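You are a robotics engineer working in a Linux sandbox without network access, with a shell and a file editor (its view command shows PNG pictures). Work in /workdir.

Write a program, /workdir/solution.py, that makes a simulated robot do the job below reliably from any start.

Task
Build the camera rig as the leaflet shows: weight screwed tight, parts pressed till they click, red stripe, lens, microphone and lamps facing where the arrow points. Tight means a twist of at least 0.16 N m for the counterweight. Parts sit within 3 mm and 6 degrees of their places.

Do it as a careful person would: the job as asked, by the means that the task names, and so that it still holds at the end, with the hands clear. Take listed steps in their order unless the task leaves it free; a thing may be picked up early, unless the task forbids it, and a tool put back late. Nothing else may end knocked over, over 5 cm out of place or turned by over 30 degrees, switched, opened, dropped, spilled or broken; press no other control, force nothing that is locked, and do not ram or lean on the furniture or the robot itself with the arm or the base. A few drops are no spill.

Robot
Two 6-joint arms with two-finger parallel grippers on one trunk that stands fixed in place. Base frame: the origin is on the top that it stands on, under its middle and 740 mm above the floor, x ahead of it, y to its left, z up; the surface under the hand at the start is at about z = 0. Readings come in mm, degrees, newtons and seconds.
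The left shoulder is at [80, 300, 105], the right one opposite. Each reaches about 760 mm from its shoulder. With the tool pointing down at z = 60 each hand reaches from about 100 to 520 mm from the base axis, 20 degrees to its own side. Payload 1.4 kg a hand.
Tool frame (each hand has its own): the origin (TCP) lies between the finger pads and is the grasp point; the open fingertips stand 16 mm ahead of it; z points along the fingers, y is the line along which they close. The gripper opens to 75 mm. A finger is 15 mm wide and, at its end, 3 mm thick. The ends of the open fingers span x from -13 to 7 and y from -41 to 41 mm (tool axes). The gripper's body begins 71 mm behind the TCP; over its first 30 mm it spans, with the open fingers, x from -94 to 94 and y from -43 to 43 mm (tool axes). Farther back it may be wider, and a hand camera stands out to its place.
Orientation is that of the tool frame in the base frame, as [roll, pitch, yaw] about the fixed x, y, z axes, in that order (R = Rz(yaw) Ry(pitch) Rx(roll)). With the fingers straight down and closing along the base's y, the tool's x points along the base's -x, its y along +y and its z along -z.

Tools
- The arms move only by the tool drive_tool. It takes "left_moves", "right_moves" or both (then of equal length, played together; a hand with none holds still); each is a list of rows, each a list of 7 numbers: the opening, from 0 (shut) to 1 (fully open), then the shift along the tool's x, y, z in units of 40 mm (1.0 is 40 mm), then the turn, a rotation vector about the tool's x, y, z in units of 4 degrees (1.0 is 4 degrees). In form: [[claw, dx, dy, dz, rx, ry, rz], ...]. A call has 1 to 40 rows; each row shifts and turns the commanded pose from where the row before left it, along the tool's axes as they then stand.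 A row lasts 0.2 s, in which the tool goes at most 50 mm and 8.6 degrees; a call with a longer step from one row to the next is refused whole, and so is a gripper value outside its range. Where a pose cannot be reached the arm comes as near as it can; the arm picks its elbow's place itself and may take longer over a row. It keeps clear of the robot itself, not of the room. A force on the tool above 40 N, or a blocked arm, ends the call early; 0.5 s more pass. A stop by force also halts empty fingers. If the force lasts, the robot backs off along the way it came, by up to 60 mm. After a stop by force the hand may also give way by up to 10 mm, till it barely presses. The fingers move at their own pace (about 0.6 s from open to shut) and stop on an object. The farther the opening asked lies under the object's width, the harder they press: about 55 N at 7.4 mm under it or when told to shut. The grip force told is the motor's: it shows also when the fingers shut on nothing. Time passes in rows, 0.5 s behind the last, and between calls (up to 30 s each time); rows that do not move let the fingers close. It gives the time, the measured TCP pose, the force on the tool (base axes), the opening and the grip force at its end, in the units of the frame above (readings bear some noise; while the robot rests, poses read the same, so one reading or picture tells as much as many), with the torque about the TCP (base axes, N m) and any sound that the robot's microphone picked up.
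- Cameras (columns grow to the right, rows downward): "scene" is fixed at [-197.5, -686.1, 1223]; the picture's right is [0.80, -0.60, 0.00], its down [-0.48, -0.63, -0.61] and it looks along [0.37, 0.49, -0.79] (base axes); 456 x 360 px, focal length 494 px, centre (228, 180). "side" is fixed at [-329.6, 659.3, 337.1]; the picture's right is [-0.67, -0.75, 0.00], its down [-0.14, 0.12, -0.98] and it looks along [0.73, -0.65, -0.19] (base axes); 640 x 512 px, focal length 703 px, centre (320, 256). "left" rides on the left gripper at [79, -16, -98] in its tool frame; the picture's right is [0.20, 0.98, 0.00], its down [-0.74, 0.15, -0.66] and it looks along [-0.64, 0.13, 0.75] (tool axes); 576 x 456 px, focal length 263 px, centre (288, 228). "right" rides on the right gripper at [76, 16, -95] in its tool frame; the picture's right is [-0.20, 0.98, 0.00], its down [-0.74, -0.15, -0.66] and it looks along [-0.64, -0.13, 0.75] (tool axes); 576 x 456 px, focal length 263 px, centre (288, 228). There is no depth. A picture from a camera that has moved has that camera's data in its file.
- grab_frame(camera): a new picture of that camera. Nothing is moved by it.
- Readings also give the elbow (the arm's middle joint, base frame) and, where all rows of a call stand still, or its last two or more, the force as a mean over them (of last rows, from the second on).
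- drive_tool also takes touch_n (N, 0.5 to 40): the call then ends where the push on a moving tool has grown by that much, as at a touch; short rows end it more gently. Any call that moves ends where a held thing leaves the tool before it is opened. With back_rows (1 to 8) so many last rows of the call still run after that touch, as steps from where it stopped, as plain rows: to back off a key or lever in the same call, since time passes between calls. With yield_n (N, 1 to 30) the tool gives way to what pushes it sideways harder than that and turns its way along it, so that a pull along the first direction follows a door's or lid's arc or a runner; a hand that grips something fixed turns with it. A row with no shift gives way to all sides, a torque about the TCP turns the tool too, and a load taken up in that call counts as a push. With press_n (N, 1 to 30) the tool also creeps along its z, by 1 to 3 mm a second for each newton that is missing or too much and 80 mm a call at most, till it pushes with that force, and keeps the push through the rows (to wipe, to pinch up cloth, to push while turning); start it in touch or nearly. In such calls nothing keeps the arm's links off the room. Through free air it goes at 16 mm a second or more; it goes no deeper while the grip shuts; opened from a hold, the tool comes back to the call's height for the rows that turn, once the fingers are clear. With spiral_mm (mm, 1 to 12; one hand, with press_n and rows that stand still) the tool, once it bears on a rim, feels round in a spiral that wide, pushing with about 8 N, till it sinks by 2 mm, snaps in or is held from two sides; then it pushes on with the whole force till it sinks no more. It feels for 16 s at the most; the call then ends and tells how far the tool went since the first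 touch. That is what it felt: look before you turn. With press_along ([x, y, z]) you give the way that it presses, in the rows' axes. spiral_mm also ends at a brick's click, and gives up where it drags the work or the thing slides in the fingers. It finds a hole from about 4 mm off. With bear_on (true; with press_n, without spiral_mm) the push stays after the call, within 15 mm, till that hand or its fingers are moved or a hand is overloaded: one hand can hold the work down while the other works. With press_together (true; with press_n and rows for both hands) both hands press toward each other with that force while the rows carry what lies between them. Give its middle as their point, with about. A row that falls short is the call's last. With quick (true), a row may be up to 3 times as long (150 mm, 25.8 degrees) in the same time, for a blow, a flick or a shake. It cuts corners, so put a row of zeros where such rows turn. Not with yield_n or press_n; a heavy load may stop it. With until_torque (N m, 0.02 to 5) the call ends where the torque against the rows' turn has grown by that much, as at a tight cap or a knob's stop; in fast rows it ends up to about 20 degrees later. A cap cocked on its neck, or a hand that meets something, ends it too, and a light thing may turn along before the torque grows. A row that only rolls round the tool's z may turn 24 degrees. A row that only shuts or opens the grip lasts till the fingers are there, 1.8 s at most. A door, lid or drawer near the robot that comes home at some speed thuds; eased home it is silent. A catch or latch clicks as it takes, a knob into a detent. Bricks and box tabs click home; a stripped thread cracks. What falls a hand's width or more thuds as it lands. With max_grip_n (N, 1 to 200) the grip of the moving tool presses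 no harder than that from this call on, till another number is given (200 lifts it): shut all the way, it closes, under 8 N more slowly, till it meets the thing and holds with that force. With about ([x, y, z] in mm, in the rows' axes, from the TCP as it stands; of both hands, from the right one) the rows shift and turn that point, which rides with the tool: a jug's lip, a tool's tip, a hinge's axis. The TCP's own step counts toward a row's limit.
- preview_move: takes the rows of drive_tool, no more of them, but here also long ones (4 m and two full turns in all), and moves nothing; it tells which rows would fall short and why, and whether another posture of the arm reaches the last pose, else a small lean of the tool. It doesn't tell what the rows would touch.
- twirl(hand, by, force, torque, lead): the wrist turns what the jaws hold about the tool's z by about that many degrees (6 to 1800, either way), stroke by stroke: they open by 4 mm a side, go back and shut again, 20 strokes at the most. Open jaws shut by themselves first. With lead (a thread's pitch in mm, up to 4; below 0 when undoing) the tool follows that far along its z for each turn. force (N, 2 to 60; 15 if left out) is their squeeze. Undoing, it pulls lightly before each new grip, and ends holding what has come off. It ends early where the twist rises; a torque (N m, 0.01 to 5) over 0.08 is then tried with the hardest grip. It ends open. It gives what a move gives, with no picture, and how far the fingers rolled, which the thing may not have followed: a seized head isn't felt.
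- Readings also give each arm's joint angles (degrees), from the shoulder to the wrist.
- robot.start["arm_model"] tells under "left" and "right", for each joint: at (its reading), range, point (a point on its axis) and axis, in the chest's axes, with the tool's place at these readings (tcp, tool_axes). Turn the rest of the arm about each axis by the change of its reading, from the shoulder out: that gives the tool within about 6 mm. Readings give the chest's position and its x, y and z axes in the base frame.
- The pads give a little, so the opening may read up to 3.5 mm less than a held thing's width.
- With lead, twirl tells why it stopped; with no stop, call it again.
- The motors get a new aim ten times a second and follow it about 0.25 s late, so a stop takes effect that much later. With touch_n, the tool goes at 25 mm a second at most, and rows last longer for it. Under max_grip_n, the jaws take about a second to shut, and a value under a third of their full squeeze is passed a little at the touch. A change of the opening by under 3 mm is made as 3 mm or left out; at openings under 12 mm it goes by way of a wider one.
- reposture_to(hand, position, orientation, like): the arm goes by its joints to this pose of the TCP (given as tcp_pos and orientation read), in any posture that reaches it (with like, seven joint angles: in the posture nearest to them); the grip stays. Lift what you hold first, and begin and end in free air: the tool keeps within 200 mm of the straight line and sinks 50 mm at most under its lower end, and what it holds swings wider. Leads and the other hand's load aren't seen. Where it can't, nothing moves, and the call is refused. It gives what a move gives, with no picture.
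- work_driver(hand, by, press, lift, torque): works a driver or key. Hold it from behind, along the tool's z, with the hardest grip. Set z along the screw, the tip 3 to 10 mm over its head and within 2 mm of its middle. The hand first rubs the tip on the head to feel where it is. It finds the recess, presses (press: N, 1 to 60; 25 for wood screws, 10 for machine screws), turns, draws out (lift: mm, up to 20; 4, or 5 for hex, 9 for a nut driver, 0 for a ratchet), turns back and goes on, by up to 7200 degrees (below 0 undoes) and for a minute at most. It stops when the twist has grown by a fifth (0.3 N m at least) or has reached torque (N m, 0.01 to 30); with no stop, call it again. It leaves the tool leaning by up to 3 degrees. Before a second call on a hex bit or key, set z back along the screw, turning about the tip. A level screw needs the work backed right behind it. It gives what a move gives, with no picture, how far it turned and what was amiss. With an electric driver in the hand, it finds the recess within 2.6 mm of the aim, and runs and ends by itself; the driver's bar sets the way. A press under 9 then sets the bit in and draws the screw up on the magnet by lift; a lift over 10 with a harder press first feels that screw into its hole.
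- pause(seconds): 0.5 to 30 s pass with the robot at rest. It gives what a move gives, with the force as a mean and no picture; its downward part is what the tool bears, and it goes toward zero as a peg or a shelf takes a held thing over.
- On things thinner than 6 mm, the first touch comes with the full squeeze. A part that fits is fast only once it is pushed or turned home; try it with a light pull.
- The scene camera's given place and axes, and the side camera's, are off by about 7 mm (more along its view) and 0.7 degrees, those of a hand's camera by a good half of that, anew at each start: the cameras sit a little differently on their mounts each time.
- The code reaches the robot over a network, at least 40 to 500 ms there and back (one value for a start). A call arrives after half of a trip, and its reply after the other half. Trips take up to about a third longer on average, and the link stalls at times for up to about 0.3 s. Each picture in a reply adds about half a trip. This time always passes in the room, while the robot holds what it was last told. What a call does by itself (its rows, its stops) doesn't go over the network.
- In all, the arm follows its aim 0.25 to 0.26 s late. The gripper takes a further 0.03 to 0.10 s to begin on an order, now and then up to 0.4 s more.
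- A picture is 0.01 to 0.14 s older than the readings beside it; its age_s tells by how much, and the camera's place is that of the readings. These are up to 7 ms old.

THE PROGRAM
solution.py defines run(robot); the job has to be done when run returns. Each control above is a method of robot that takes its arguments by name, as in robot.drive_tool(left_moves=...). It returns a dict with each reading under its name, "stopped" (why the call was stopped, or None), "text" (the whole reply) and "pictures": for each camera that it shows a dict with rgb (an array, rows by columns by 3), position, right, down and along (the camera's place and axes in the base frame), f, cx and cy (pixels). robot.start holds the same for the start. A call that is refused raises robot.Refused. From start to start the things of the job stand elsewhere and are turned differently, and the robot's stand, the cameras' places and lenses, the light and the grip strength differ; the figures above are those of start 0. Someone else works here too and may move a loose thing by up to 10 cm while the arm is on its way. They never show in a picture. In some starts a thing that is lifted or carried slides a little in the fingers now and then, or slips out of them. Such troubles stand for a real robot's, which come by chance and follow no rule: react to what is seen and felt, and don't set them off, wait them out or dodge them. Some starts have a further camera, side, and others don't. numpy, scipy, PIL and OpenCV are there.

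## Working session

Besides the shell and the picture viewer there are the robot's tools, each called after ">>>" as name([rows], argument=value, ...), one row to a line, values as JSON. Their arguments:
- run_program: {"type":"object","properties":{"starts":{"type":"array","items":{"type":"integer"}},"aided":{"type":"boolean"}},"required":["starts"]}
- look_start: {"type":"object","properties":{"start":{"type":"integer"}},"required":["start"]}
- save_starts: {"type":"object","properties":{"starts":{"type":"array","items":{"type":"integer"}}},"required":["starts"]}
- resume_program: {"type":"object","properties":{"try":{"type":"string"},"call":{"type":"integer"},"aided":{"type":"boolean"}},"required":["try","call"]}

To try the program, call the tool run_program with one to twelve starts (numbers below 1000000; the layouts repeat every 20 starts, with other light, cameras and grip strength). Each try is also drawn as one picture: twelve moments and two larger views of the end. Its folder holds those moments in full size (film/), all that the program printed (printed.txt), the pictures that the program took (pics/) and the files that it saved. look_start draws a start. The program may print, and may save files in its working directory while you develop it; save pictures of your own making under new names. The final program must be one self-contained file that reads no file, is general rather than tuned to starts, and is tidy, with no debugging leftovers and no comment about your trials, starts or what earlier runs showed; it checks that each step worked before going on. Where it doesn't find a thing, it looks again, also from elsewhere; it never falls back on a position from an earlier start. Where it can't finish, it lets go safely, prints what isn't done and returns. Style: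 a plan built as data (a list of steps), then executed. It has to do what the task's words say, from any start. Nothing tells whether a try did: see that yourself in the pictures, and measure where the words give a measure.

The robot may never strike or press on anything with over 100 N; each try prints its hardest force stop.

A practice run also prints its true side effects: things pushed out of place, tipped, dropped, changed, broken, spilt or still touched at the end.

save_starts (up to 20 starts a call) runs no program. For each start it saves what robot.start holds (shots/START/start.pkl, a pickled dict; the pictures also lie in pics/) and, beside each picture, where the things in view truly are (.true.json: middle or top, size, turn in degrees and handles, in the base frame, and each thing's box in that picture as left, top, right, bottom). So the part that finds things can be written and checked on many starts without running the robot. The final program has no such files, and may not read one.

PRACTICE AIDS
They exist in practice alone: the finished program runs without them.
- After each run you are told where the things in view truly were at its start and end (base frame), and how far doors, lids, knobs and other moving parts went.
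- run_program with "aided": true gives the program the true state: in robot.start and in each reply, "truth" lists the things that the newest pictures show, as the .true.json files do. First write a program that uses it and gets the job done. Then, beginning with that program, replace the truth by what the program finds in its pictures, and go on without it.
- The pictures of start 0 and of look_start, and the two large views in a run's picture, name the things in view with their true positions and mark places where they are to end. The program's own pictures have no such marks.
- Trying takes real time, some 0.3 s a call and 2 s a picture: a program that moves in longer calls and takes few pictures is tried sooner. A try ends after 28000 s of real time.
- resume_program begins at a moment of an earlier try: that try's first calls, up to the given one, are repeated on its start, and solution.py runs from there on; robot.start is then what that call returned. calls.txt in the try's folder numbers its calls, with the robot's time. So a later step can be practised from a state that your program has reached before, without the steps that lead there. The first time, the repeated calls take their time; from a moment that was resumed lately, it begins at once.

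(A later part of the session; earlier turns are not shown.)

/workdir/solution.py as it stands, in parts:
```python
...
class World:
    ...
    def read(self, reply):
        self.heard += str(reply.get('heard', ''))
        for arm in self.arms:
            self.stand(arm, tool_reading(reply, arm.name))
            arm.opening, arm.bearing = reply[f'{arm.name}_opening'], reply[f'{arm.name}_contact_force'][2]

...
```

```bash
cd /workdir && cp -r src src_v10 && cat src/*.py > final.py && wc -l final.py && python -m pyflakes final.py; grep -n "print(\|open(\|truth\|pickle\|start [0-9]\|trial" final.py; sed -n 1,60p src/a_geometry.py; cat src/i_motion.py
```

```text
2788 final.py
2760:                    print(f'While leaving off: {setback}.')
2776:                print(f'Setback: {setback}.')
2784:            print(f'Not done: {step.action} the {step.name}.')
"""Builds the camera rig with two arms, by the sight of the hands' cameras.

Models of the things on the table are matched to the pictures, by colour first and then by their edges. One filter
estimates where they are, together with how the soft arms differ from their readings. PLAN lists the steps of the
leaflet; Job plans grasps and ways for each, carries it out, checks it, and takes it up afresh after a setback.
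Lengths are in mm, and a pose is a 4 x 4 matrix.
"""
import copy
import itertools

import cv2
import numpy as np
from scipy import ndimage
from scipy.spatial.transform import Rotation

# ---------------------------------------------------------------- geometry

EX, EY, EZ = np.eye(3)


def unit(v):
    v = np.asarray(v, float)
    return v / np.maximum(np.linalg.norm(v, axis=-1, keepdims=True), 1e-12)


def norm(v):
    return float(np.linalg.norm(v))


def cross(a, b):
    a, b = np.asarray(a), np.asarray(b)
    return np.stack([a[..., 1] * b[..., 2] - a[..., 2] * b[..., 1],
                     a[..., 2] * b[..., 0] - a[..., 0] * b[..., 2],
                     a[..., 0] * b[..., 1] - a[..., 1] * b[..., 0]], -1)


def exp_rot(w):
    """Rotation matrix of a rotation vector (radians)."""
    return cv2.Rodrigues(np.asarray(w, float))[0]


def log_rot(R):
    """Rotation vector (radians) of a rotation matrix."""
    return Rotation.from_matrix(R).as_rotvec()


def rot(axis, degrees):
    return exp_rot(unit(axis) * np.radians(degrees))


def angle_between(a, b):
    return float(np.degrees(np.arccos(np.clip(unit(a) @ unit(b), -1, 1))))


def turn_between(a, b):
    """The least rotation that takes direction a to direction b."""
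    axis = cross(unit(a), unit(b))
    return rot(axis, angle_between(a, b)) if norm(axis) > 1e-9 else np.eye(3)




# ---------------------------------------------------------------- moving the hands

MOST_DRIFT = spread(4, 1.5)
MISHAP_COST = 2.5


class Hands:
    """Moves the tools to true poses, always from where they were last read."""

    def __init__(self, robot, world):
        self.robot, self.world = robot, world

    def rows(self, arm, steps, **options):
        """Plays steps of the tool (mm and radians, in its own axes), in as many calls as it takes."""
        rows = [[float(v) for v in (arm.claw / FULL_OPENING, *(step[:3] / 40), *(np.degrees(step[3:]) / 4))]
                for step in steps]
        for k in range(0, len(rows), 40):
            reply = self.robot.drive_tool(**{f'{arm.name}_moves': rows[k:k + 40]}, **options)
            self.world.read(reply)
            self.notice_mishaps(reply)
            if "robot's body" in reply['text']:
                self.world.goals[arm] = arm.place(), np.inf
            if reply['stopped'] or 'out of reach' in reply['text']:
                break
        return reply

    def notice_mishaps(self, reply):
        for body in self.world.known():
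            if body.held and body.parent.claw == 0 and body.parent.opening < min(0.4 * body.parent.grip.width, 3):
                self.world.doubt(body)
                body.T = body.parent = None
                raise Setback(f'the {body.name} slipped out of the fingers')
        if 'pop' in str(reply.get('heard', '')):
            raise Setback('a part was heard coming off')

    def steer(self, arm, readings, **options):
        aims = [arm.reading]
        for aim in readings:
            start, count = aims[-1], int(1 + max(np.divide(gap(aims[-1], aim), (45, 8.2))))
            aims += [between(start, aim, (k + 1) / count) for k in range(count)]
        return self.rows(arm, list(map(difference, aims, aims[1:])), **options)

    def drive(self, arm, poses, **options):
        return self.steer(arm, arm.readings_for(np.array(poses)), **options)

    def line(self, arm, goal, mm=12.0):
        """Goes straight to a pose. If the other arm is in the way with nothing in its hand, that is parked."""
        start = arm.place()
        distance, angle = gap(start, goal)
        count = int(min(40, 1 + max(distance / mm, angle / 4)))
        reply = self.drive(arm, [between(start, goal, (k + 1) / count) for k in range(count)])
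        other = self.world.other(arm)
        if 'other arm' in reply['text'] and not self.world.held_by(other) and not parked(other):
            self.park(other)
            self.line(arm, goal, mm)

    def shift(self, arm, by, mm=4.0):
        self.line(arm, shifted(arm.place(), by), mm)

    def settle(self, arm, goal, mm=0.8, tries=5, point=(0, 0, 0)):
        """Creeps up on a pose until a point on the tool reads right; in height it may be three times as far off.

        False if the hand comes to bear on something; it then eases off."""
        trailing = 0.0
        for attempt in range(tries):
            off = apply(goal, point) - apply(arm.place(), point)
            if norm(off * (1, 1, 0.33)) < mm and gap(arm.place(), goal)[1] < 1 + mm / 2:
                break
            aim = between(arm.place(), goal, 0.6 if attempt and norm(off) < 3 else 1)
            self.line(arm, aim, 4)
            trailing += (arm.place() - aim)[2, 3]
            if trailing > 6 and arm.bearing > 12:
                self.shift(arm, trailing * EZ)
                return False
        if gap(arm.place(), goal)[0] > 15:
            raise Miss(f'the {arm.name} hand was kept from where it was sent')
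        return True

    def grip(self, arm, opening, **options):
        arm.claw = opening
        return self.rows(arm, [np.zeros(6)], **options)

    def push(self, arm, point, newtons, mm, enough=lambda: False):
        """Takes a point on the tool straight down, by mm at most, until it bears with a force or enough(); eases off.

        The force is told from how far the soft joints trail their aim. What they give aside is made up for."""
        start, sent, drift = arm.tool_at(arm.joints()), arm.reading, np.zeros(6)
        unread, give = arm.give(point)

        def sinking(T):
            return (point - apply(T @ inv(start), point))[2]

        softness, aimed, sunk, load = -sinking(arm.tool_at(arm.joints() + give)), 0.0, 0.0, 0.0
        while load < newtons and sunk < mm and not enough():
            aimed, force = aimed + 3, max(min(2 * load - 4, load), 0)
            goal = nudged(shifted(start, (force * softness - aimed) * EZ), drift)
            aim = arm.readings_at(arm.solve(goal) - force * give)
            if self.rows(arm, [difference(sent, aim) / 2] * 2)['stopped']:
                return
            sent, tool = aim, arm.tool_at(arm.joints() + force * unread)
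            sunk = sinking(tool)
            load = (aimed - sunk) / softness
            drift = np.clip(drift + 0.6 * difference(tool, shifted(start, -sunk * EZ)), -MOST_DRIFT, MOST_DRIFT)
        if load > 3:
            eased = arm.readings_at(arm.solve(shifted(start, -sunk * EZ)))
            aims = [between(sent, eased, k / 4) for k in range(5)]
            self.rows(arm, list(map(difference, aims, aims[1:])))

    def feel_round(self, arm):
        """Lets the held thing feel for its hole from the rim."""
        along = [float(v) for v in arm.place()[:3, :3].T @ -EZ]
        if not self.rows(arm, np.zeros((6, 6)), press_n=8, press_along=along, spiral_mm=7)['stopped']:
            self.shift(arm, 3 * EZ)

    def burden(self, arm, swing=0.0):
        """Balls that fill the hand and what it holds, which may swing this far, in the tool's frame."""
        held, balls = self.world.held_by(arm), arm.hand_balls(max(arm.opening, arm.claw))
        return np.r_[balls, carried(held.T, held.part.balls) + (0, 0, 0, swing)] if held else balls

    def follow(self, arm, corners):
        """Goes through joint angles, slowing at each corner."""
        path = []
        for a, b in zip(corners, corners[1:]):
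            steps = joint_steps(arm, a, b, 28, 7)
            path += [(2 * a + steps[0]) / 3, *steps[:-1], (2 * b + np.r_[[a], steps][-2]) / 3, b]
        if self.steer(arm, arm.readings_at(np.array(path), 2))['stopped']:
            self.grip(arm, arm.claw)
            raise Setback(f'the {arm.name} arm was stopped on its way')

    def travel(self, arm, goal):
        """Takes the arm to joint angles by a clear way."""
        self.world.goals[arm] = arm.tool_at(goal), MISHAP_COST
        for _ in range(3):
            self.follow(arm, Room(self.world, arm).route(goal, self.burden(arm)))
            distance, angle = gap(arm.place(), arm.tool_at(goal))
            if distance < 15 and angle < 4:
                return
        raise Miss(f'the {arm.name} arm did not get where it was sent')

    def rise(self, arm):
        """Takes a low hand straight up, if there is room for that."""
        tool = arm.place()
        if tool[2, 3] < 150:
            q = arm.solve(arm.eased(np.array([shifted(tool, z * EZ) for z in np.linspace(0, 160 - tool[2, 3], 8)])))
            gaps = Room(self.world, arm).arm_gaps(q, self.burden(arm))
            if arm.margin(q[1:]).min() > 0 and (gaps > np.minimum(gaps[0] - 1, 5)).all():
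                self.steer(arm, arm.readings_at(q[1:], 1))

    def park(self, arm):
        if not parked(arm):
            self.travel(arm, mirrored(arm, PARKED))

    def make_way(self, arm):
        self.park(self.world.other(arm))
python3.13: No module named pyflakes
```

```bash
cd /workdir && sed -n 62,262p src/l_job.py
```

```text
            self.give_up(body, leg, f'the hand met something by the {body.name}')
        if leg.grip.dip:
            hands.line(arm, shifted(tool, -leg.grip.dip * EZ), 2)
        return True

    def give_up(self, body, leg, why):
        self.world.doubt(body)
        self.back_off(body, leg)
        raise Setback(why)

    def pinch(self, body, leg):
        """Shuts the fingers on the body, which then lies square between them."""
        arm, arm.grip = leg.arm, leg.grip
        self.hands.grip(arm, 0, max_grip_n=200)
        if not max(leg.grip.width - 5, 1) < arm.opening < leg.grip.width + 3:
            self.give_up(body, leg, f'the fingers shut to {arm.opening:.1f} mm on the {body.name}')
        T, point, axis = inv(arm.place()) @ body.place(), leg.hold[:3, 3], leg.hold[:3, 1]
        T = turned(T, turn_between(T[:3, :3] @ axis, EY), apply(T, point))
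        self.world.put(body, shifted(T, -apply(T, point)[1] * EY), IN_HAND, arm)

    def lift(self, body, depth):
        """Draws a held body straight up out of that depth, and clear."""
        arm, start = body.parent, body.parent.place()
        if depth:
            self.hands.shift(arm, (depth + 2) * EZ)
        self.hands.line(arm, arm.eased(shifted(start, (depth + LIFT) * EZ)), 8)
        self.eyes.check([arm], [body])

    def take(self, body, leg):
        depth = self.sunk(body)
        self.hands.make_way(leg.arm)
        if self.reach(body, leg):
            self.pinch(body, leg)
            self.lift(body, depth)

    def hand_over(self, body, leg):
        giver = leg.arm
        self.hands.make_way(giver)
        self.hands.travel(giver, giver.solve(leg.place @ leg.hold))
        self.eyes.check(self.eyes.join(giver, apply(body.place(), body.part.skin.points[::3]), [giver.place()]), [body])
        if leg.suits(body) and self.reach(body, leg.next):
            self.pinch(body, leg.next)
            self.hands.grip(giver, leg.grip.opening(6))
            self.hands.line(giver, giver.place() @ pose(-BACK_OFF * EZ))
            self.hands.park(giver)
            self.eyes.check([leg.next.arm], [body])

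    def hover(self, body, base, T, height):
        """The tool's pose that has the held body at a height over the pose T on a base."""
        return shifted(base.place() @ T, height * EZ) @ inv(body.T)

    def height(self, body, base, T):
        return (inv(base.place() @ T) @ body.place())[2, 3]

    def line_up(self, body, leg, base, T, depth):
        """Carries the held body to just over a place on a base and lines it up by the sight of both hands.

        Returns the arms that watch, or nothing if the body has slid too far in the fingers on the way."""
        arm, hands, root = leg.arm, self.hands, self.stand if base is self.stand else self.foot
        hands.make_way(arm)
        hands.travel(arm, arm.solve(arm.eased(self.hover(body, base, T, depth + LIFT))))
        points = body.part.skin.points[::3]
        points = apply(base.place() @ T, points[points[:, 2] < 45] * (0.5, 1, 1) + (0, 0, min(depth, 25)))
        tool = self.hover(body, base, T, 0)
        arms = self.eyes.join(arm, points, [tool, self.way_out(body, leg, tool)[1][1]])
        self.eyes.check(arms, [root, body])
        for _ in range(3):
            if not leg.suits(body) or gap(tool, self.hover(body, base, T, 0))[0] > 12:
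                break
            if not hands.settle(arm, self.hover(body, base, T, depth + 4), 1.5, 3, body.T[:3, 3]):
                self.withdraw(body, base, T, depth, 'met something over its seat')
            self.eyes.check(arms, [body])
            if gap(arm.place(), self.hover(body, base, T, depth + 4))[0] < 3:
                return arms
        return None

    def over_rim(self, body, base, T, depth):
        return self.world.clicked() or self.height(body, base, T) < depth - 0.65 * EASY_WAY

    def enter(self, body, base, T, depth, arms):
        """Gets a lined up body over the rim of its peg or slot: straight down, or else by feeling round."""
        arm, hands, world = body.parent, self.hands, self.world
        hands.settle(arm, self.hover(body, base, T, depth + 2), 0.7, 6, body.T[:3, 3])
        hands.shift(arm, (depth - 7 - self.height(body, base, T)) * EZ, 1.5)
        if not self.over_rim(body, base, T, depth):
            hands.shift(arm, 2 * EZ)
            hands.feel_round(arm)
            world.loosen(body, IN_HAND)
            self.eyes.check(arms, [body])
        level = pose(body.place()[:3, 3], (base.place() @ T)[:3, :3])
        if gap(body.place(), level)[1] > 2 and self.over_rim(body, base, T, depth) and not world.clicked():
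            hands.line(arm, level @ inv(body.T))

    def slide_in(self, body, base, T, depth, arms):
        """Lets a lined up filter down into a slot, to its bottom."""
        self.enter(body, base, T, depth, arms)
        if self.over_rim(body, base, T, depth):
            self.hands.push(body.parent, body.place()[:3, 3], 10, self.height(body, base, T) + 5)
        if self.height(body, base, T) > 4:
            self.withdraw(body, base, T, depth, 'did not go into its slot')

    def press_on_top(self, body):
        """Presses on a body's crown with shut fingers, until it clicks."""
        hands = self.hands
        arm, tool, tip = fingertip_pose(self.world, body)
        hands.make_way(arm)
        arm.claw, tool = 0, inv(body.place()) @ tool
        hands.travel(arm, arm.solve(shifted(body.place() @ tool, LIFT * EZ)))
        self.eyes.check([arm], [self.foot])
        hands.settle(arm, shifted(body.place() @ tool, 5 * EZ), 1, 4, tip)
        hands.push(arm, apply(arm.place(), tip), PRESS, 22, self.world.clicked)
        hands.line(arm, shifted(body.place() @ tool, LIFT * EZ))

    def withdraw(self, body, base, T, depth, why):
        self.lift(body, max(depth - self.height(body, base, T), 0))
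        raise Miss(f'the {body.name} {why}')

    def let_go(self, body, leg, base, T):
        self.world.put(body, T, play(body) if base else FLAT, base)
        self.back_off(body, leg)

    def put_down(self, body, leg):
        arm, hands = leg.arm, self.hands
        if leg.depth:
            T = inv(self.stand.place()) @ leg.place
            arms = self.line_up(body, leg, self.stand, T, leg.depth)
            if not arms:
                return
            self.slide_in(body, self.stand, T, leg.depth, arms)
            self.let_go(body, leg, self.stand, T)
        else:
            hands.make_way(arm)
            hands.travel(arm, arm.solve(arm.eased(shifted(leg.place, LIFT * EZ) @ inv(body.T))))
            self.eyes.check([arm], [body])
            if not leg.suits(body):
                return
            if hands.settle(arm, shifted(leg.place, 5 * EZ) @ inv(body.T), 2, 2, body.T[:3, 3]):
                hands.shift(arm, (leg.place[2, 3] - 2.5 - body.place()[2, 3]) * EZ, 2)
            self.let_go(body, leg, None, body.part.settled(leg.place))
        self.eyes.check([arm], [body])


# ---------------------------------------------------------------- the job


class Step:
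    """One line of the plan. A part goes onto an earlier one, at a seat in that one's frame, this deep."""

    def __init__(self, action, name, kind=None, onto=None, seat=(0, 0, 0), depth=0.0):
        self.action, self.name, self.kind, self.onto = action, name, kind, onto
        self.seat, self.depth = pose(seat), depth


PLAN = [
    Step('find', 'parts'),
    Step('mount', 'counterweight', 'weight', 'foot', (0, 62, 23), 8.0),
    Step('tighten', 'counterweight', 'weight', 'foot', (0, 62, 17)),
    Step('press', 'column', 'column', 'foot', (0, -15, 17), 18.3),
    Step('press', 'cross rail', 'rail', 'column', (0, 0, 99.7), 10.0),
    Step('press', 'camera', 'camera', 'cross rail', (0, 0, 16.1), 8.4),
    Step('press', 'microphone', 'microphone', 'camera', (0, -0.4, 65.4), 8.1),
    Step('press', 'first lamp', 'lamp', 'cross rail', (115, 0, 16.1), 11.7),
    Step('press', 'second lamp', 'lamp', 'cross rail', (-115, 0, 16.1), 11.7),
    Step('slide', 'first filter', 'filter', 'first lamp', (0, -6.7, 43.8), CHANNEL_DEPTH),
    Step('slide', 'second filter', 'filter', 'second lamp', (0, -6.7, 43.8), CHANNEL_DEPTH),
    Step('inspect', 'rig'),
]
TRIES = 8
CAUTIONS = (6, 1, -4)
THREAD_PITCH = 1.5
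# Degrees: a step in turning the counterweight, and how far it runs before the end of its thread is near.
TURN_STEP, FREE_TURN = 5, 1320
# The twist (N m) that is read, with the wrist's friction in it, when the counterweight is well tight.
TIGHT = 0.36


class Job(Handling):
    """Carries out the plan. Each action is a method that takes its step, and raises a setback if it did not work."""

    def __init__(self, robot):
        super().__init__(robot)
        self.fitted, self.done, self.screwed = {'foot': self.foot}, [], 0

    def todo(self):
        return [step for step in PLAN if step not in self.done]

    def loose(self):
        return [body for body in self.world.bodies if len(body.part.grasps) and body not in self.fitted.values()]

    def site(self):
        """The box on the table that the rail will stand over."""
        return self.foot.place() @ pose((0, -15, 0)), (-140, -15, 0), (140, 15, 100)

    def seat(self, step):
        return self.fitted[step.onto].place() @ step.seat

    def find(self, step):
        world, eyes = self.world, self.eyes
        for arm in world.arms if not eyes.rounds else ():
            self.hands.follow(arm, [arm.joints(), HOME, mirrored(arm, PARKED)])
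        views = eyes.look_round()
```

```bash
cd /workdir && cp final.py solution.py && python -c "import ast;ast.parse(open('solution.py').read())" && md5sum solution.py
```

```text
926c79b86cc7e216089fbbb3bb062121  solution.py
```

>>> run_program(starts=[240,241,242,243,244,245,246,247,248,249])

```text
start 240: the program ran to its end; ended at 1076 s after 543 calls; force stops 0; side effects: none; picture: runs/027_start240/film.png
truly, at the start (base frame, mm): rig foot middle [318.0, -70.0, 28.0], turned -90.0 degrees; lamp filter middle [273.0, -360.0, 49.0], turned -90.0 degrees; lamp filter middle [323.0, -360.0, 49.0], turned -90.0 degrees; counterweight middle [245.0, -230.0, 26.0], turned -112.0 degrees; column middle [268.0, 70.0, 65.0], turned -90.0 degrees; cross rail middle [527.0, -204.0, 14.0], turned -87.0 degrees; camera middle [192.0, 154.0, 46.0], turned 20.0 degrees; microphone middle [473.0, 224.0, 33.0], turned -87.0 degrees; video lamp middle [438.0, -295.0, 58.0], turned -94.0 degrees; video lamp middle [470.0, -402.0, 58.0], turned 50.0 degrees; filter stand middle [298.0, -360.0, 18.0], turned -90.0 degrees; towel tub middle [433.0, 475.0, 30.0], turned -90.0 degrees; blue tea towel middle [437.0, 477.0, 20.0], its own corners [[512.0, 385.0, 12.0], [474.0, 581.0, 5.0], [358.0, 575.0, 22.0], [354.0, 384.0, 44.0]], 25% lying open; camera rig leaflet middle [629.0, 169.0, 133.0], turned -90.0 degrees; prep board middle [353.0, -70.0, 5.0], turned -90.0 degrees; orange t-shirt middle [641.0, -225.0, 40.0], its own corners (two of the hem, then the upper outer ends) [[661.0, -175.0, 5.0], [657.0, -240.0, 6.0], [662.0, -310.0, 5.0], [600.0, -159.0, 5.0]], the middle of its top edge [649.0, -277.0, 52.0], 17% lying open
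truly, at the end (base frame, mm): rig foot middle [318.0, -70.0, 28.0], turned -90.0 degrees; lamp filter middle [299.0, 44.0, 222.0], turned 90.0 degrees; lamp filter middle [297.0, -184.0, 222.0], turned -89.0 degrees; counterweight middle [380.0, -70.0, 43.0], turned -161.0 degrees; column middle [303.0, -70.0, 82.0], turned -178.0 degrees; cross rail middle [303.0, -70.0, 141.0], turned -90.0 degrees; camera middle [284.0, -70.0, 180.0], turned -91.0 degrees; microphone middle [296.0, -70.0, 232.0], turned -89.0 degrees; video lamp middle [303.0, -185.0, 191.0], turned -89.0 degrees; video lamp middle [305.0, 45.0, 191.0], turned -90.0 degrees; filter stand middle [297.0, -360.0, 18.0], turned -90.0 degrees; blue tea towel middle [437.0, 477.0, 20.0], its own corners [[512.0, 385.0, 12.0], [474.0, 581.0, 5.0], [358.0, 575.0, 22.0], [354.0, 384.0, 44.0]], 25% lying open; towel tub middle [433.0, 475.0, 30.0], turned -90.0 degrees; green napkin middle [434.0, -578.0, 20.0], its own corners [[363.0, -666.0, 6.0], [509.0, -658.0, 6.0], [512.0, -522.0, 7.0], [354.0, -528.0, 5.0]], 27% lying open; napkin tub middle [433.0, -645.0, 30.0], turned -90.0 degrees; red napkin middle [433.0, -711.0, 20.0], its own corners [[355.0, -764.0, 23.0], [513.0, -770.0, 7.0], [512.0, -647.0, 5.0], [358.0, -648.0, 10.0]], 24% lying open

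start 241: the program ran to its end; ended at 1041 s after 508 calls; force stops 0; side effects: none; picture: runs/027_start241/film.png
truly, at the start (base frame, mm): rig foot middle [318.0, 30.0, 28.0], turned -90.0 degrees; lamp filter middle [273.0, -260.0, 49.0], turned -90.0 degrees; lamp filter middle [323.0, -260.0, 49.0], turned -90.0 degrees; counterweight middle [297.0, -137.0, 26.0], turned -16.0 degrees; column middle [268.0, 170.0, 65.0], turned -90.0 degrees; cross rail middle [465.0, 30.0, 24.0], turned -90.0 degrees; camera middle [270.0, 262.0, 47.0], turned 16.0 degrees; microphone middle [455.0, 319.0, 33.0], turned 24.0 degrees; video lamp middle [391.0, -220.0, 58.0], turned 176.0 degrees; video lamp middle [438.0, -300.0, 58.0], turned -86.0 degrees; filter stand middle [298.0, -260.0, 18.0], turned -90.0 degrees; green napkin middle [434.0, -478.0, 20.0], its own corners [[363.0, -566.0, 6.0], [509.0, -558.0, 6.0], [512.0, -422.0, 7.0], [354.0, -428.0, 5.0]], 27% lying open; camera rig leaflet middle [627.0, 259.0, 133.0], turned -90.0 degrees; napkin tub middle [433.0, -545.0, 30.0], turned -90.0 degrees; prep board middle [353.0, 30.0, 5.0], turned -90.0 degrees; towel tub middle [433.0, 575.0, 30.0], turned -90.0 degrees
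truly, at the end (base frame, mm): rig foot middle [318.0, 30.0, 28.0], turned -90.0 degrees; lamp filter middle [299.0, 145.0, 223.0], turned -92.0 degrees; lamp filter middle [296.0, -85.0, 222.0], turned -90.0 degrees; counterweight middle [380.0, 30.0, 43.0], turned -13.0 degrees; column middle [303.0, 30.0, 82.0], turned -180.0 degrees; cross rail middle [303.0, 30.0, 141.0], turned -90.0 degrees; camera middle [284.0, 30.0, 180.0], turned -90.0 degrees; microphone middle [296.0, 30.0, 232.0], turned -91.0 degrees; video lamp middle [303.0, -85.0, 191.0], turned -90.0 degrees; video lamp middle [305.0, 145.0, 192.0], turned -92.0 degrees; green napkin middle [434.0, -478.0, 20.0], its own corners [[363.0, -566.0, 6.0], [509.0, -558.0, 6.0], [512.0, -422.0, 7.0], [354.0, -428.0, 5.0]], 27% lying open; napkin tub middle [433.0, -545.0, 30.0], turned -90.0 degrees; red napkin middle [433.0, -611.0, 20.0], its own corners [[355.0, -664.0, 23.0], [513.0, -670.0, 7.0], [512.0, -547.0, 5.0], [358.0, -548.0, 10.0]], 24% lying open; towel tub middle [433.0, 575.0, 30.0], turned -90.0 degrees; blue tea towel middle [437.0, 577.0, 20.0], its own corners [[512.0, 485.0, 12.0], [474.0, 681.0, 5.0], [358.0, 675.0, 22.0], [354.0, 484.0, 44.0]], 25% lying open; filter stand middle [298.0, -260.0, 18.0], turned -90.0 degrees

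start 242: the program ran to its end; ended at 1282 s after 564 calls; force stops 0; side effects: none; picture: runs/027_start242/film.png
truly, at the start (base frame, mm): rig foot middle [322.0, -54.0, 28.0], turned -89.0 degrees; lamp filter middle [280.0, -345.0, 49.0], turned -89.0 degrees; lamp filter middle [330.0, -344.0, 49.0], turned -89.0 degrees; counterweight middle [248.0, -234.0, 26.0], turned -117.0 degrees; column middle [270.0, 85.0, 65.0], turned -89.0 degrees; cross rail middle [469.0, -53.0, 24.0], turned -89.0 degrees; camera middle [223.0, 190.0, 47.0], turned 145.0 degrees; microphone middle [467.0, 249.0, 33.0], turned 26.0 degrees; video lamp middle [387.0, -346.0, 58.0], turned -71.0 degrees; video lamp middle [506.0, -303.0, 58.0], turned -74.0 degrees; filter stand middle [305.0, -344.0, 18.0], turned -89.0 degrees; towel tub middle [433.0, 475.0, 30.0], turned -90.0 degrees; blue tea towel middle [437.0, 477.0, 20.0], its own corners [[512.0, 385.0, 12.0], [474.0, 581.0, 5.0], [358.0, 575.0, 22.0], [354.0, 384.0, 44.0]], 25% lying open; camera rig leaflet middle [623.0, 160.0, 133.0], turned -90.0 degrees; orange t-shirt middle [641.0, -225.0, 40.0], its own corners (two of the hem, then the upper outer ends) [[661.0, -175.0, 5.0], [657.0, -240.0, 6.0], [662.0, -310.0, 5.0], [600.0, -159.0, 5.0]], the middle of its top edge [649.0, -277.0, 52.0], 17% lying open; prep board middle [357.0, -54.0, 5.0], turned -89.0 degrees
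truly, at the end (base frame, mm): rig foot middle [322.0, -54.0, 28.0], turned -89.0 degrees; lamp filter middle [299.0, 59.0, 222.0], turned 90.0 degrees; lamp filter middle [302.0, -169.0, 222.0], turned -89.0 degrees; counterweight middle [384.0, -53.0, 43.0], turned -164.0 degrees; column middle [307.0, -54.0, 82.0], turned 0.0 degrees; cross rail middle [307.0, -54.0, 141.0], turned -89.0 degrees; camera middle [288.0, -54.0, 180.0], turned -90.0 degrees; microphone middle [300.0, -54.0, 232.0], turned -89.0 degrees; video lamp middle [309.0, -169.0, 191.0], turned -89.0 degrees; video lamp middle [306.0, 60.0, 191.0], turned -90.0 degrees; filter stand middle [305.0, -345.0, 18.0], turned -89.0 degrees; blue tea towel middle [437.0, 477.0, 20.0], its own corners [[512.0, 385.0, 12.0], [474.0, 581.0, 5.0], [358.0, 575.0, 22.0], [354.0, 384.0, 44.0]], 25% lying open; towel tub middle [433.0, 475.0, 30.0], turned -90.0 degrees; green napkin middle [434.0, -578.0, 20.0], its own corners [[363.0, -666.0, 6.0], [509.0, -658.0, 6.0], [512.0, -522.0, 7.0], [354.0, -528.0, 5.0]], 27% lying open; napkin tub middle [433.0, -645.0, 30.0], turned -90.0 degrees; red napkin middle [433.0, -711.0, 20.0], its own corners [[355.0, -764.0, 23.0], [513.0, -770.0, 7.0], [512.0, -647.0, 5.0], [358.0, -648.0, 10.0]], 24% lying open
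Setback: the column slipped out of the fingers.

start 243: the program ran to its end; ended at 1454 s after 610 calls; force stops 0; side effects: none; picture: runs/027_start243/film.png
truly, at the start (base frame, mm): rig foot middle [325.0, -51.0, 28.0], turned -84.0 degrees; lamp filter middle [273.0, -360.0, 49.0], turned -90.0 degrees; lamp filter middle [323.0, -360.0, 49.0], turned -90.0 degrees; counterweight middle [296.0, -246.0, 26.0], turned -95.0 degrees; column middle [268.0, 70.0, 65.0], turned -90.0 degrees; cross rail middle [453.0, 121.0, 24.0], turned -91.0 degrees; camera middle [217.0, 178.0, 47.0], turned 18.0 degrees; microphone middle [373.0, 268.0, 33.0], turned -136.0 degrees; video lamp middle [522.0, -306.0, 54.0], turned 38.0 degrees; video lamp middle [561.0, -383.0, 49.0], turned 155.0 degrees; filter stand middle [298.0, -360.0, 18.0], turned -90.0 degrees; towel tub middle [433.0, 475.0, 30.0], turned -90.0 degrees; blue tea towel middle [437.0, 477.0, 20.0], its own corners [[512.0, 385.0, 12.0], [474.0, 581.0, 5.0], [358.0, 575.0, 22.0], [354.0, 384.0, 44.0]], 25% lying open; camera rig leaflet middle [627.0, 169.0, 133.0], turned -91.0 degrees; prep board middle [353.0, -70.0, 5.0], turned -90.0 degrees; orange t-shirt middle [642.0, -225.0, 40.0], its own corners (two of the hem, then the upper outer ends) [[663.0, -174.0, 5.0], [659.0, -240.0, 6.0], [664.0, -309.0, 5.0], [600.0, -158.0, 5.0]], the middle of its top edge [650.0, -280.0, 46.0], 17% lying open
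truly, at the end (base frame, mm): rig foot middle [325.0, -51.0, 28.0], turned -84.0 degrees; lamp filter middle [291.0, 62.0, 222.0], turned -84.0 degrees; lamp filter middle [318.0, -167.0, 223.0], turned -82.0 degrees; counterweight middle [387.0, -44.0, 43.0], turned -95.0 degrees; column middle [310.0, -52.0, 82.0], turned -173.0 degrees; cross rail middle [310.0, -52.0, 141.0], turned -84.0 degrees; camera middle [291.0, -54.0, 180.0], turned -84.0 degrees; microphone middle [303.0, -53.0, 232.0], turned -84.0 degrees; video lamp middle [324.0, -167.0, 191.0], turned -83.0 degrees; video lamp middle [298.0, 62.0, 191.0], turned -84.0 degrees; filter stand middle [298.0, -360.0, 18.0], turned -90.0 degrees; blue tea towel middle [437.0, 477.0, 20.0], its own corners [[512.0, 385.0, 12.0], [474.0, 581.0, 5.0], [358.0, 575.0, 22.0], [354.0, 384.0, 44.0]], 25% lying open; towel tub middle [433.0, 475.0, 30.0], turned -90.0 degrees; green napkin middle [434.0, -578.0, 20.0], its own corners [[363.0, -666.0, 6.0], [509.0, -658.0, 6.0], [512.0, -522.0, 7.0], [354.0, -528.0, 5.0]], 27% lying open; napkin tub middle [433.0, -645.0, 30.0], turned -90.0 degrees; red napkin middle [433.0, -711.0, 20.0], its own corners [[355.0, -764.0, 23.0], [513.0, -770.0, 7.0], [512.0, -647.0, 5.0], [358.0, -648.0, 10.0]], 24% lying open
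Setback: the right arm did not get where it was sent.

start 244: the program ran to its end; ended at 1426 s after 591 calls; force stops 0; side effects: none; picture: runs/027_start244/film.png
truly, at the start (base frame, mm): rig foot middle [268.0, -20.0, 28.0], turned -90.0 degrees; lamp filter middle [223.0, -310.0, 49.0], turned -90.0 degrees; lamp filter middle [273.0, -310.0, 49.0], turned -90.0 degrees; counterweight middle [176.0, -142.0, 26.0], turned -109.0 degrees; column middle [218.0, 120.0, 65.0], turned -90.0 degrees; cross rail middle [408.0, -14.0, 24.0], turned 89.0 degrees; camera middle [161.0, 204.0, 47.0], turned -94.0 degrees; microphone middle [282.0, 152.0, 33.0], turned -20.0 degrees; video lamp middle [281.0, -187.0, 58.0], turned -104.0 degrees; video lamp middle [343.0, -332.0, 58.0], turned 14.0 degrees; filter stand middle [248.0, -310.0, 18.0], turned -90.0 degrees; camera rig leaflet middle [580.0, 211.0, 133.0], turned -88.0 degrees; orange t-shirt middle [591.0, -175.0, 40.0], its own corners (two of the hem, then the upper outer ends) [[611.0, -125.0, 5.0], [607.0, -190.0, 6.0], [612.0, -260.0, 5.0], [550.0, -109.0, 5.0]], the middle of its top edge [599.0, -227.0, 52.0], 17% lying open; blue tea towel middle [387.0, 527.0, 20.0], its own corners [[462.0, 435.0, 12.0], [424.0, 631.0, 5.0], [308.0, 625.0, 22.0], [304.0, 434.0, 44.0]], 25% lying open; towel tub middle [383.0, 525.0, 30.0], turned -90.0 degrees; laundry tub middle [596.0, -175.0, 35.0], turned -90.0 degrees
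truly, at the end (base frame, mm): rig foot middle [268.0, -20.0, 28.0], turned -90.0 degrees; lamp filter middle [247.0, 94.0, 222.0], turned -89.0 degrees; lamp filter middle [247.0, -136.0, 222.0], turned 91.0 degrees; counterweight middle [330.0, -20.0, 43.0], turned -177.0 degrees; column middle [253.0, -20.0, 82.0], turned -90.0 degrees; cross rail middle [253.0, -20.0, 141.0], turned -90.0 degrees; camera middle [234.0, -20.0, 180.0], turned -89.0 degrees; microphone middle [246.0, -20.0, 232.0], turned -89.0 degrees; video lamp middle [254.0, -135.0, 191.0], turned -89.0 degrees; video lamp middle [253.0, 95.0, 191.0], turned -89.0 degrees; blue tea towel middle [387.0, 527.0, 20.0], its own corners [[462.0, 435.0, 12.0], [424.0, 631.0, 5.0], [308.0, 625.0, 22.0], [304.0, 434.0, 44.0]], 25% lying open; towel tub middle [383.0, 525.0, 30.0], turned -90.0 degrees; green napkin middle [384.0, -528.0, 20.0], its own corners [[313.0, -616.0, 6.0], [459.0, -608.0, 6.0], [462.0, -472.0, 7.0], [304.0, -478.0, 5.0]], 27% lying open; napkin tub middle [383.0, -595.0, 30.0], turned -90.0 degrees; filter stand middle [249.0, -310.0, 18.0], turned -90.0 degrees; red napkin middle [383.0, -661.0, 20.0], its own corners [[305.0, -714.0, 23.0], [463.0, -720.0, 7.0], [462.0, -597.0, 5.0], [308.0, -598.0, 10.0]], 24% lying open
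Setback: there is no clear way for the left arm.

start 245: the program ran to its end; ended at 1014 s after 493 calls; force stops 0; side effects: none; picture: runs/027_start245/film.png
truly, at the start (base frame, mm): rig foot middle [319.0, 13.0, 28.0], turned -90.0 degrees; lamp filter middle [275.0, -277.0, 49.0], turned -90.0 degrees; lamp filter middle [325.0, -277.0, 49.0], turned -90.0 degrees; counterweight middle [190.0, -137.0, 22.0], turned 107.0 degrees; column middle [268.0, 153.0, 65.0], turned -90.0 degrees; cross rail middle [466.0, 13.0, 24.0], turned -90.0 degrees; camera middle [256.0, 241.0, 47.0], turned -42.0 degrees; microphone middle [418.0, 339.0, 33.0], turned -112.0 degrees; video lamp middle [430.0, -222.0, 58.0], turned -26.0 degrees; video lamp middle [484.0, -319.0, 58.0], turned -127.0 degrees; filter stand middle [300.0, -277.0, 18.0], turned -90.0 degrees; green napkin middle [434.0, -478.0, 20.0], its own corners [[363.0, -566.0, 6.0], [509.0, -558.0, 6.0], [512.0, -422.0, 7.0], [354.0, -428.0, 5.0]], 27% lying open; camera rig leaflet middle [623.0, 260.0, 133.0], turned -90.0 degrees; napkin tub middle [433.0, -545.0, 30.0], turned -90.0 degrees; towel tub middle [433.0, 575.0, 30.0], turned -90.0 degrees; blue tea towel middle [437.0, 577.0, 20.0], its own corners [[512.0, 485.0, 12.0], [474.0, 681.0, 5.0], [358.0, 675.0, 22.0], [354.0, 484.0, 44.0]], 25% lying open
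truly, at the end (base frame, mm): rig foot middle [319.0, 13.0, 28.0], turned -90.0 degrees; lamp filter middle [295.0, 128.0, 223.0], turned -91.0 degrees; lamp filter middle [302.0, -102.0, 223.0], turned -89.0 degrees; counterweight middle [381.0, 13.0, 43.0], turned -106.0 degrees; column middle [304.0, 13.0, 82.0], turned -180.0 degrees; cross rail middle [304.0, 13.0, 141.0], turned -89.0 degrees; camera middle [285.0, 12.0, 180.0], turned -89.0 degrees; microphone middle [297.0, 13.0, 232.0], turned -90.0 degrees; video lamp middle [302.0, 127.0, 192.0], turned -91.0 degrees; video lamp middle [307.0, -102.0, 192.0], turned -89.0 degrees; green napkin middle [434.0, -478.0, 20.0], its own corners [[363.0, -566.0, 6.0], [509.0, -558.0, 6.0], [512.0, -422.0, 7.0], [354.0, -428.0, 5.0]], 27% lying open; napkin tub middle [433.0, -545.0, 30.0], turned -90.0 degrees; red napkin middle [433.0, -611.0, 20.0], its own corners [[355.0, -664.0, 23.0], [513.0, -670.0, 7.0], [512.0, -547.0, 5.0], [358.0, -548.0, 10.0]], 24% lying open; filter stand middle [300.0, -277.0, 18.0], turned -90.0 degrees; towel tub middle [433.0, 575.0, 30.0], turned -90.0 degrees; blue tea towel middle [437.0, 577.0, 20.0], its own corners [[512.0, 485.0, 12.0], [474.0, 681.0, 5.0], [358.0, 675.0, 22.0], [354.0, 484.0, 44.0]], 25% lying open

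start 246: the program ran to its end; ended at 1815 s after 775 calls; force stops 0; side effects: none; picture: runs/027_start246/film.png
truly, at the start (base frame, mm): rig foot middle [320.0, 70.0, 28.0], turned -90.0 degrees; lamp filter middle [275.0, -220.0, 49.0], turned -90.0 degrees; lamp filter middle [325.0, -220.0, 49.0], turned -90.0 degrees; counterweight middle [193.0, -94.0, 23.0], turned -29.0 degrees; column middle [270.0, 210.0, 65.0], turned -90.0 degrees; cross rail middle [456.0, 117.0, 24.0], turned -88.0 degrees; camera middle [269.0, 319.0, 47.0], turned -28.0 degrees; microphone middle [402.0, 322.0, 33.0], turned 180.0 degrees; video lamp middle [596.0, -272.0, 14.0], turned 84.0 degrees; video lamp middle [400.0, -261.0, 58.0], turned -128.0 degrees; filter stand middle [300.0, -220.0, 18.0], turned -90.0 degrees; green napkin middle [434.0, -428.0, 20.0], its own corners [[363.0, -516.0, 6.0], [509.0, -508.0, 6.0], [512.0, -372.0, 7.0], [354.0, -378.0, 5.0]], 27% lying open; camera rig leaflet middle [632.0, 304.0, 133.0], turned -89.0 degrees; napkin tub middle [433.0, -495.0, 30.0], turned -90.0 degrees; prep board middle [355.0, 71.0, 5.0], turned -90.0 degrees; red napkin middle [433.0, -561.0, 20.0], its own corners [[355.0, -614.0, 23.0], [513.0, -620.0, 7.0], [512.0, -497.0, 5.0], [358.0, -498.0, 10.0]], 24% lying open
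truly, at the end (base frame, mm): rig foot middle [320.0, 70.0, 28.0], turned -90.0 degrees; lamp filter middle [299.0, 186.0, 222.0], turned 90.0 degrees; lamp filter middle [300.0, -43.0, 223.0], turned -89.0 degrees; counterweight middle [382.0, 70.0, 43.0], turned 64.0 degrees; column middle [305.0, 70.0, 82.0], turned -90.0 degrees; cross rail middle [305.0, 70.0, 141.0], turned -90.0 degrees; camera middle [286.0, 70.0, 180.0], turned -90.0 degrees; microphone middle [298.0, 70.0, 232.0], turned -91.0 degrees; video lamp middle [305.0, 185.0, 191.0], turned -90.0 degrees; video lamp middle [306.0, -44.0, 191.0], turned -89.0 degrees; napkin tub middle [433.0, -495.0, 30.0], turned -90.0 degrees; red napkin middle [433.0, -561.0, 20.0], its own corners [[355.0, -614.0, 23.0], [513.0, -620.0, 7.0], [512.0, -497.0, 5.0], [358.0, -498.0, 10.0]], 24% lying open; green napkin middle [434.0, -428.0, 20.0], its own corners [[363.0, -516.0, 6.0], [509.0, -508.0, 6.0], [512.0, -372.0, 7.0], [354.0, -378.0, 5.0]], 27% lying open; towel tub middle [433.0, 625.0, 30.0], turned -90.0 degrees; blue tea towel middle [437.0, 627.0, 20.0], its own corners [[512.0, 535.0, 12.0], [474.0, 731.0, 5.0], [358.0, 725.0, 22.0], [354.0, 534.0, 44.0]], 25% lying open; filter stand middle [300.0, -220.0, 18.0], turned -90.0 degrees
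Setback: the weight slipped out of the fingers.
Setback: the weight slipped out of the fingers.
Setback: the column met something over its seat.
Setback: the left arm did not get where it was sent.
Setback: the foot is not where it was.
Setback: the column did not stay on its peg.

start 247: the program ran to its end; ended at 1268 s after 567 calls; force stops 0; side effects: none; picture: runs/027_start247/film.png
truly, at the start (base frame, mm): rig foot middle [318.0, 30.0, 28.0], turned -90.0 degrees; lamp filter middle [273.0, -260.0, 49.0], turned -90.0 degrees; lamp filter middle [323.0, -260.0, 49.0], turned -90.0 degrees; counterweight middle [256.0, -98.0, 26.0], turned -168.0 degrees; column middle [268.0, 170.0, 65.0], turned -90.0 degrees; cross rail middle [476.0, 116.0, 24.0], turned -95.0 degrees; camera middle [246.0, 258.0, 47.0], turned -98.0 degrees; microphone middle [403.0, 316.0, 33.0], turned -44.0 degrees; video lamp middle [454.0, -201.0, 58.0], turned -58.0 degrees; video lamp middle [403.0, -288.0, 58.0], turned 51.0 degrees; filter stand middle [298.0, -260.0, 18.0], turned -90.0 degrees; green napkin middle [434.0, -478.0, 20.0], its own corners [[363.0, -566.0, 6.0], [509.0, -558.0, 6.0], [512.0, -422.0, 7.0], [354.0, -428.0, 5.0]], 27% lying open; camera rig leaflet middle [623.0, 260.0, 133.0], turned -90.0 degrees; napkin tub middle [433.0, -545.0, 30.0], turned -90.0 degrees; prep board middle [353.0, 30.0, 5.0], turned -90.0 degrees; towel tub middle [433.0, 575.0, 30.0], turned -90.0 degrees
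truly, at the end (base frame, mm): rig foot middle [319.0, 30.0, 28.0], turned -90.0 degrees; lamp filter middle [297.0, 145.0, 222.0], turned -91.0 degrees; lamp filter middle [299.0, -85.0, 222.0], turned -90.0 degrees; counterweight middle [381.0, 30.0, 43.0], turned -172.0 degrees; column middle [304.0, 30.0, 82.0], turned -90.0 degrees; cross rail middle [304.0, 30.0, 141.0], turned -89.0 degrees; camera middle [285.0, 30.0, 180.0], turned -89.0 degrees; microphone middle [296.0, 30.0, 232.0], turned -90.0 degrees; video lamp middle [302.0, 145.0, 191.0], turned -91.0 degrees; video lamp middle [305.0, -85.0, 191.0], turned -90.0 degrees; green napkin middle [434.0, -478.0, 20.0], its own corners [[363.0, -566.0, 6.0], [509.0, -558.0, 6.0], [512.0, -422.0, 7.0], [354.0, -428.0, 5.0]], 27% lying open; napkin tub middle [433.0, -545.0, 30.0], turned -90.0 degrees; red napkin middle [433.0, -611.0, 20.0], its own corners [[355.0, -664.0, 23.0], [513.0, -670.0, 7.0], [512.0, -547.0, 5.0], [358.0, -548.0, 10.0]], 24% lying open; towel tub middle [433.0, 575.0, 30.0], turned -90.0 degrees; blue tea towel middle [437.0, 577.0, 20.0], its own corners [[512.0, 485.0, 12.0], [474.0, 681.0, 5.0], [358.0, 675.0, 22.0], [354.0, 484.0, 44.0]], 25% lying open; filter stand middle [298.0, -260.0, 18.0], turned -90.0 degrees
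Setback: the rail is not where it was.

start 248: the program ran to its end; ended at 947 s after 468 calls; force stops 0; side effects: none; picture: runs/027_start248/film.png
truly, at the start (base frame, mm): rig foot middle [318.0, 130.0, 28.0], turned -90.0 degrees; lamp filter middle [273.0, -160.0, 49.0], turned -90.0 degrees; lamp filter middle [323.0, -160.0, 49.0], turned -90.0 degrees; counterweight middle [268.0, -20.0, 26.0], turned -90.0 degrees; column middle [268.0, 270.0, 65.0], turned -90.0 degrees; cross rail middle [455.0, 166.0, 24.0], turned 86.0 degrees; camera middle [256.0, 402.0, 47.0], turned 156.0 degrees; microphone middle [401.0, 408.0, 33.0], turned 56.0 degrees; video lamp middle [432.0, -120.0, 58.0], turned -111.0 degrees; video lamp middle [456.0, -232.0, 58.0], turned 65.0 degrees; green napkin middle [434.0, -378.0, 20.0], its own corners [[363.0, -466.0, 6.0], [509.0, -458.0, 6.0], [512.0, -322.0, 7.0], [354.0, -328.0, 5.0]], 27% lying open; napkin tub middle [433.0, -445.0, 30.0], turned -90.0 degrees; filter stand middle [298.0, -160.0, 18.0], turned -90.0 degrees; prep board middle [353.0, 130.0, 5.0], turned -90.0 degrees; camera rig leaflet middle [631.0, 365.0, 133.0], turned -91.0 degrees; red napkin middle [433.0, -511.0, 20.0], its own corners [[355.0, -564.0, 23.0], [513.0, -570.0, 7.0], [512.0, -447.0, 5.0], [358.0, -448.0, 10.0]], 24% lying open
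truly, at the end (base frame, mm): rig foot middle [318.0, 130.0, 28.0], turned -90.0 degrees; lamp filter middle [298.0, 16.0, 222.0], turned -90.0 degrees; lamp filter middle [296.0, 244.0, 222.0], turned -90.0 degrees; counterweight middle [380.0, 130.0, 43.0], turned -71.0 degrees; column middle [303.0, 130.0, 82.0], turned -90.0 degrees; cross rail middle [303.0, 130.0, 141.0], turned -90.0 degrees; camera middle [284.0, 130.0, 180.0], turned -90.0 degrees; microphone middle [296.0, 130.0, 232.0], turned -90.0 degrees; video lamp middle [304.0, 15.0, 191.0], turned -90.0 degrees; video lamp middle [303.0, 245.0, 191.0], turned -90.0 degrees; red napkin middle [433.0, -511.0, 20.0], its own corners [[355.0, -564.0, 23.0], [513.0, -570.0, 7.0], [512.0, -447.0, 5.0], [358.0, -448.0, 10.0]], 24% lying open; napkin tub middle [433.0, -445.0, 30.0], turned -90.0 degrees; green napkin middle [434.0, -378.0, 20.0], its own corners [[363.0, -466.0, 6.0], [509.0, -458.0, 6.0], [512.0, -322.0, 7.0], [354.0, -328.0, 5.0]], 27% lying open; towel tub middle [433.0, 675.0, 30.0], turned -90.0 degrees; blue tea towel middle [437.0, 677.0, 20.0], its own corners [[512.0, 585.0, 12.0], [474.0, 781.0, 5.0], [358.0, 775.0, 22.0], [354.0, 584.0, 44.0]], 25% lying open; filter stand middle [298.0, -160.0, 18.0], turned -90.0 degrees

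start 249: the program ran to its end; ended at 1127 s after 528 calls; force stops 0; side effects: none; picture: runs/027_start249/film.png
truly, at the start (base frame, mm): rig foot middle [318.0, 30.0, 28.0], turned -90.0 degrees; lamp filter middle [273.0, -260.0, 49.0], turned -90.0 degrees; lamp filter middle [323.0, -260.0, 49.0], turned -90.0 degrees; counterweight middle [210.0, -127.0, 26.0], turned -79.0 degrees; column middle [268.0, 170.0, 65.0], turned -90.0 degrees; cross rail middle [400.0, -90.0, 24.0], turned 4.0 degrees; camera middle [274.0, 298.0, 47.0], turned -84.0 degrees; microphone middle [375.0, 285.0, 33.0], turned -139.0 degrees; video lamp middle [544.0, -349.0, 14.0], turned 29.0 degrees; video lamp middle [404.0, -252.0, 58.0], turned -177.0 degrees; filter stand middle [298.0, -260.0, 18.0], turned -90.0 degrees; green napkin middle [434.0, -478.0, 20.0], its own corners [[363.0, -566.0, 6.0], [509.0, -558.0, 6.0], [512.0, -422.0, 7.0], [354.0, -428.0, 5.0]], 27% lying open; camera rig leaflet middle [623.0, 260.0, 133.0], turned -90.0 degrees; napkin tub middle [433.0, -545.0, 30.0], turned -90.0 degrees; prep board middle [353.0, 30.0, 5.0], turned -90.0 degrees; towel tub middle [433.0, 575.0, 30.0], turned -90.0 degrees
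truly, at the end (base frame, mm): rig foot middle [318.0, 30.0, 28.0], turned -90.0 degrees; lamp filter middle [298.0, 144.0, 222.0], turned -91.0 degrees; lamp filter middle [298.0, -83.0, 223.0], turned -90.0 degrees; counterweight middle [380.0, 30.0, 43.0], turned -125.0 degrees; column middle [303.0, 30.0, 82.0], turned -180.0 degrees; cross rail middle [303.0, 30.0, 141.0], turned -90.0 degrees; camera middle [284.0, 30.0, 180.0], turned -90.0 degrees; microphone middle [296.0, 30.0, 232.0], turned -91.0 degrees; video lamp middle [304.0, 145.0, 191.0], turned -90.0 degrees; video lamp middle [304.0, -84.0, 192.0], turned -90.0 degrees; green napkin middle [434.0, -478.0, 20.0], its own corners [[363.0, -566.0, 6.0], [509.0, -558.0, 6.0], [512.0, -422.0, 7.0], [354.0, -428.0, 5.0]], 27% lying open; napkin tub middle [433.0, -545.0, 30.0], turned -90.0 degrees; towel tub middle [433.0, 575.0, 30.0], turned -90.0 degrees; blue tea towel middle [437.0, 577.0, 20.0], its own corners [[512.0, 485.0, 12.0], [474.0, 681.0, 5.0], [358.0, 675.0, 22.0], [354.0, 484.0, 44.0]], 25% lying open; red napkin middle [433.0, -611.0, 20.0], its own corners [[355.0, -664.0, 23.0], [513.0, -670.0, 7.0], [512.0, -547.0, 5.0], [358.0, -548.0, 10.0]], 24% lying open; filter stand middle [298.0, -260.0, 18.0], turned -90.0 degrees
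```

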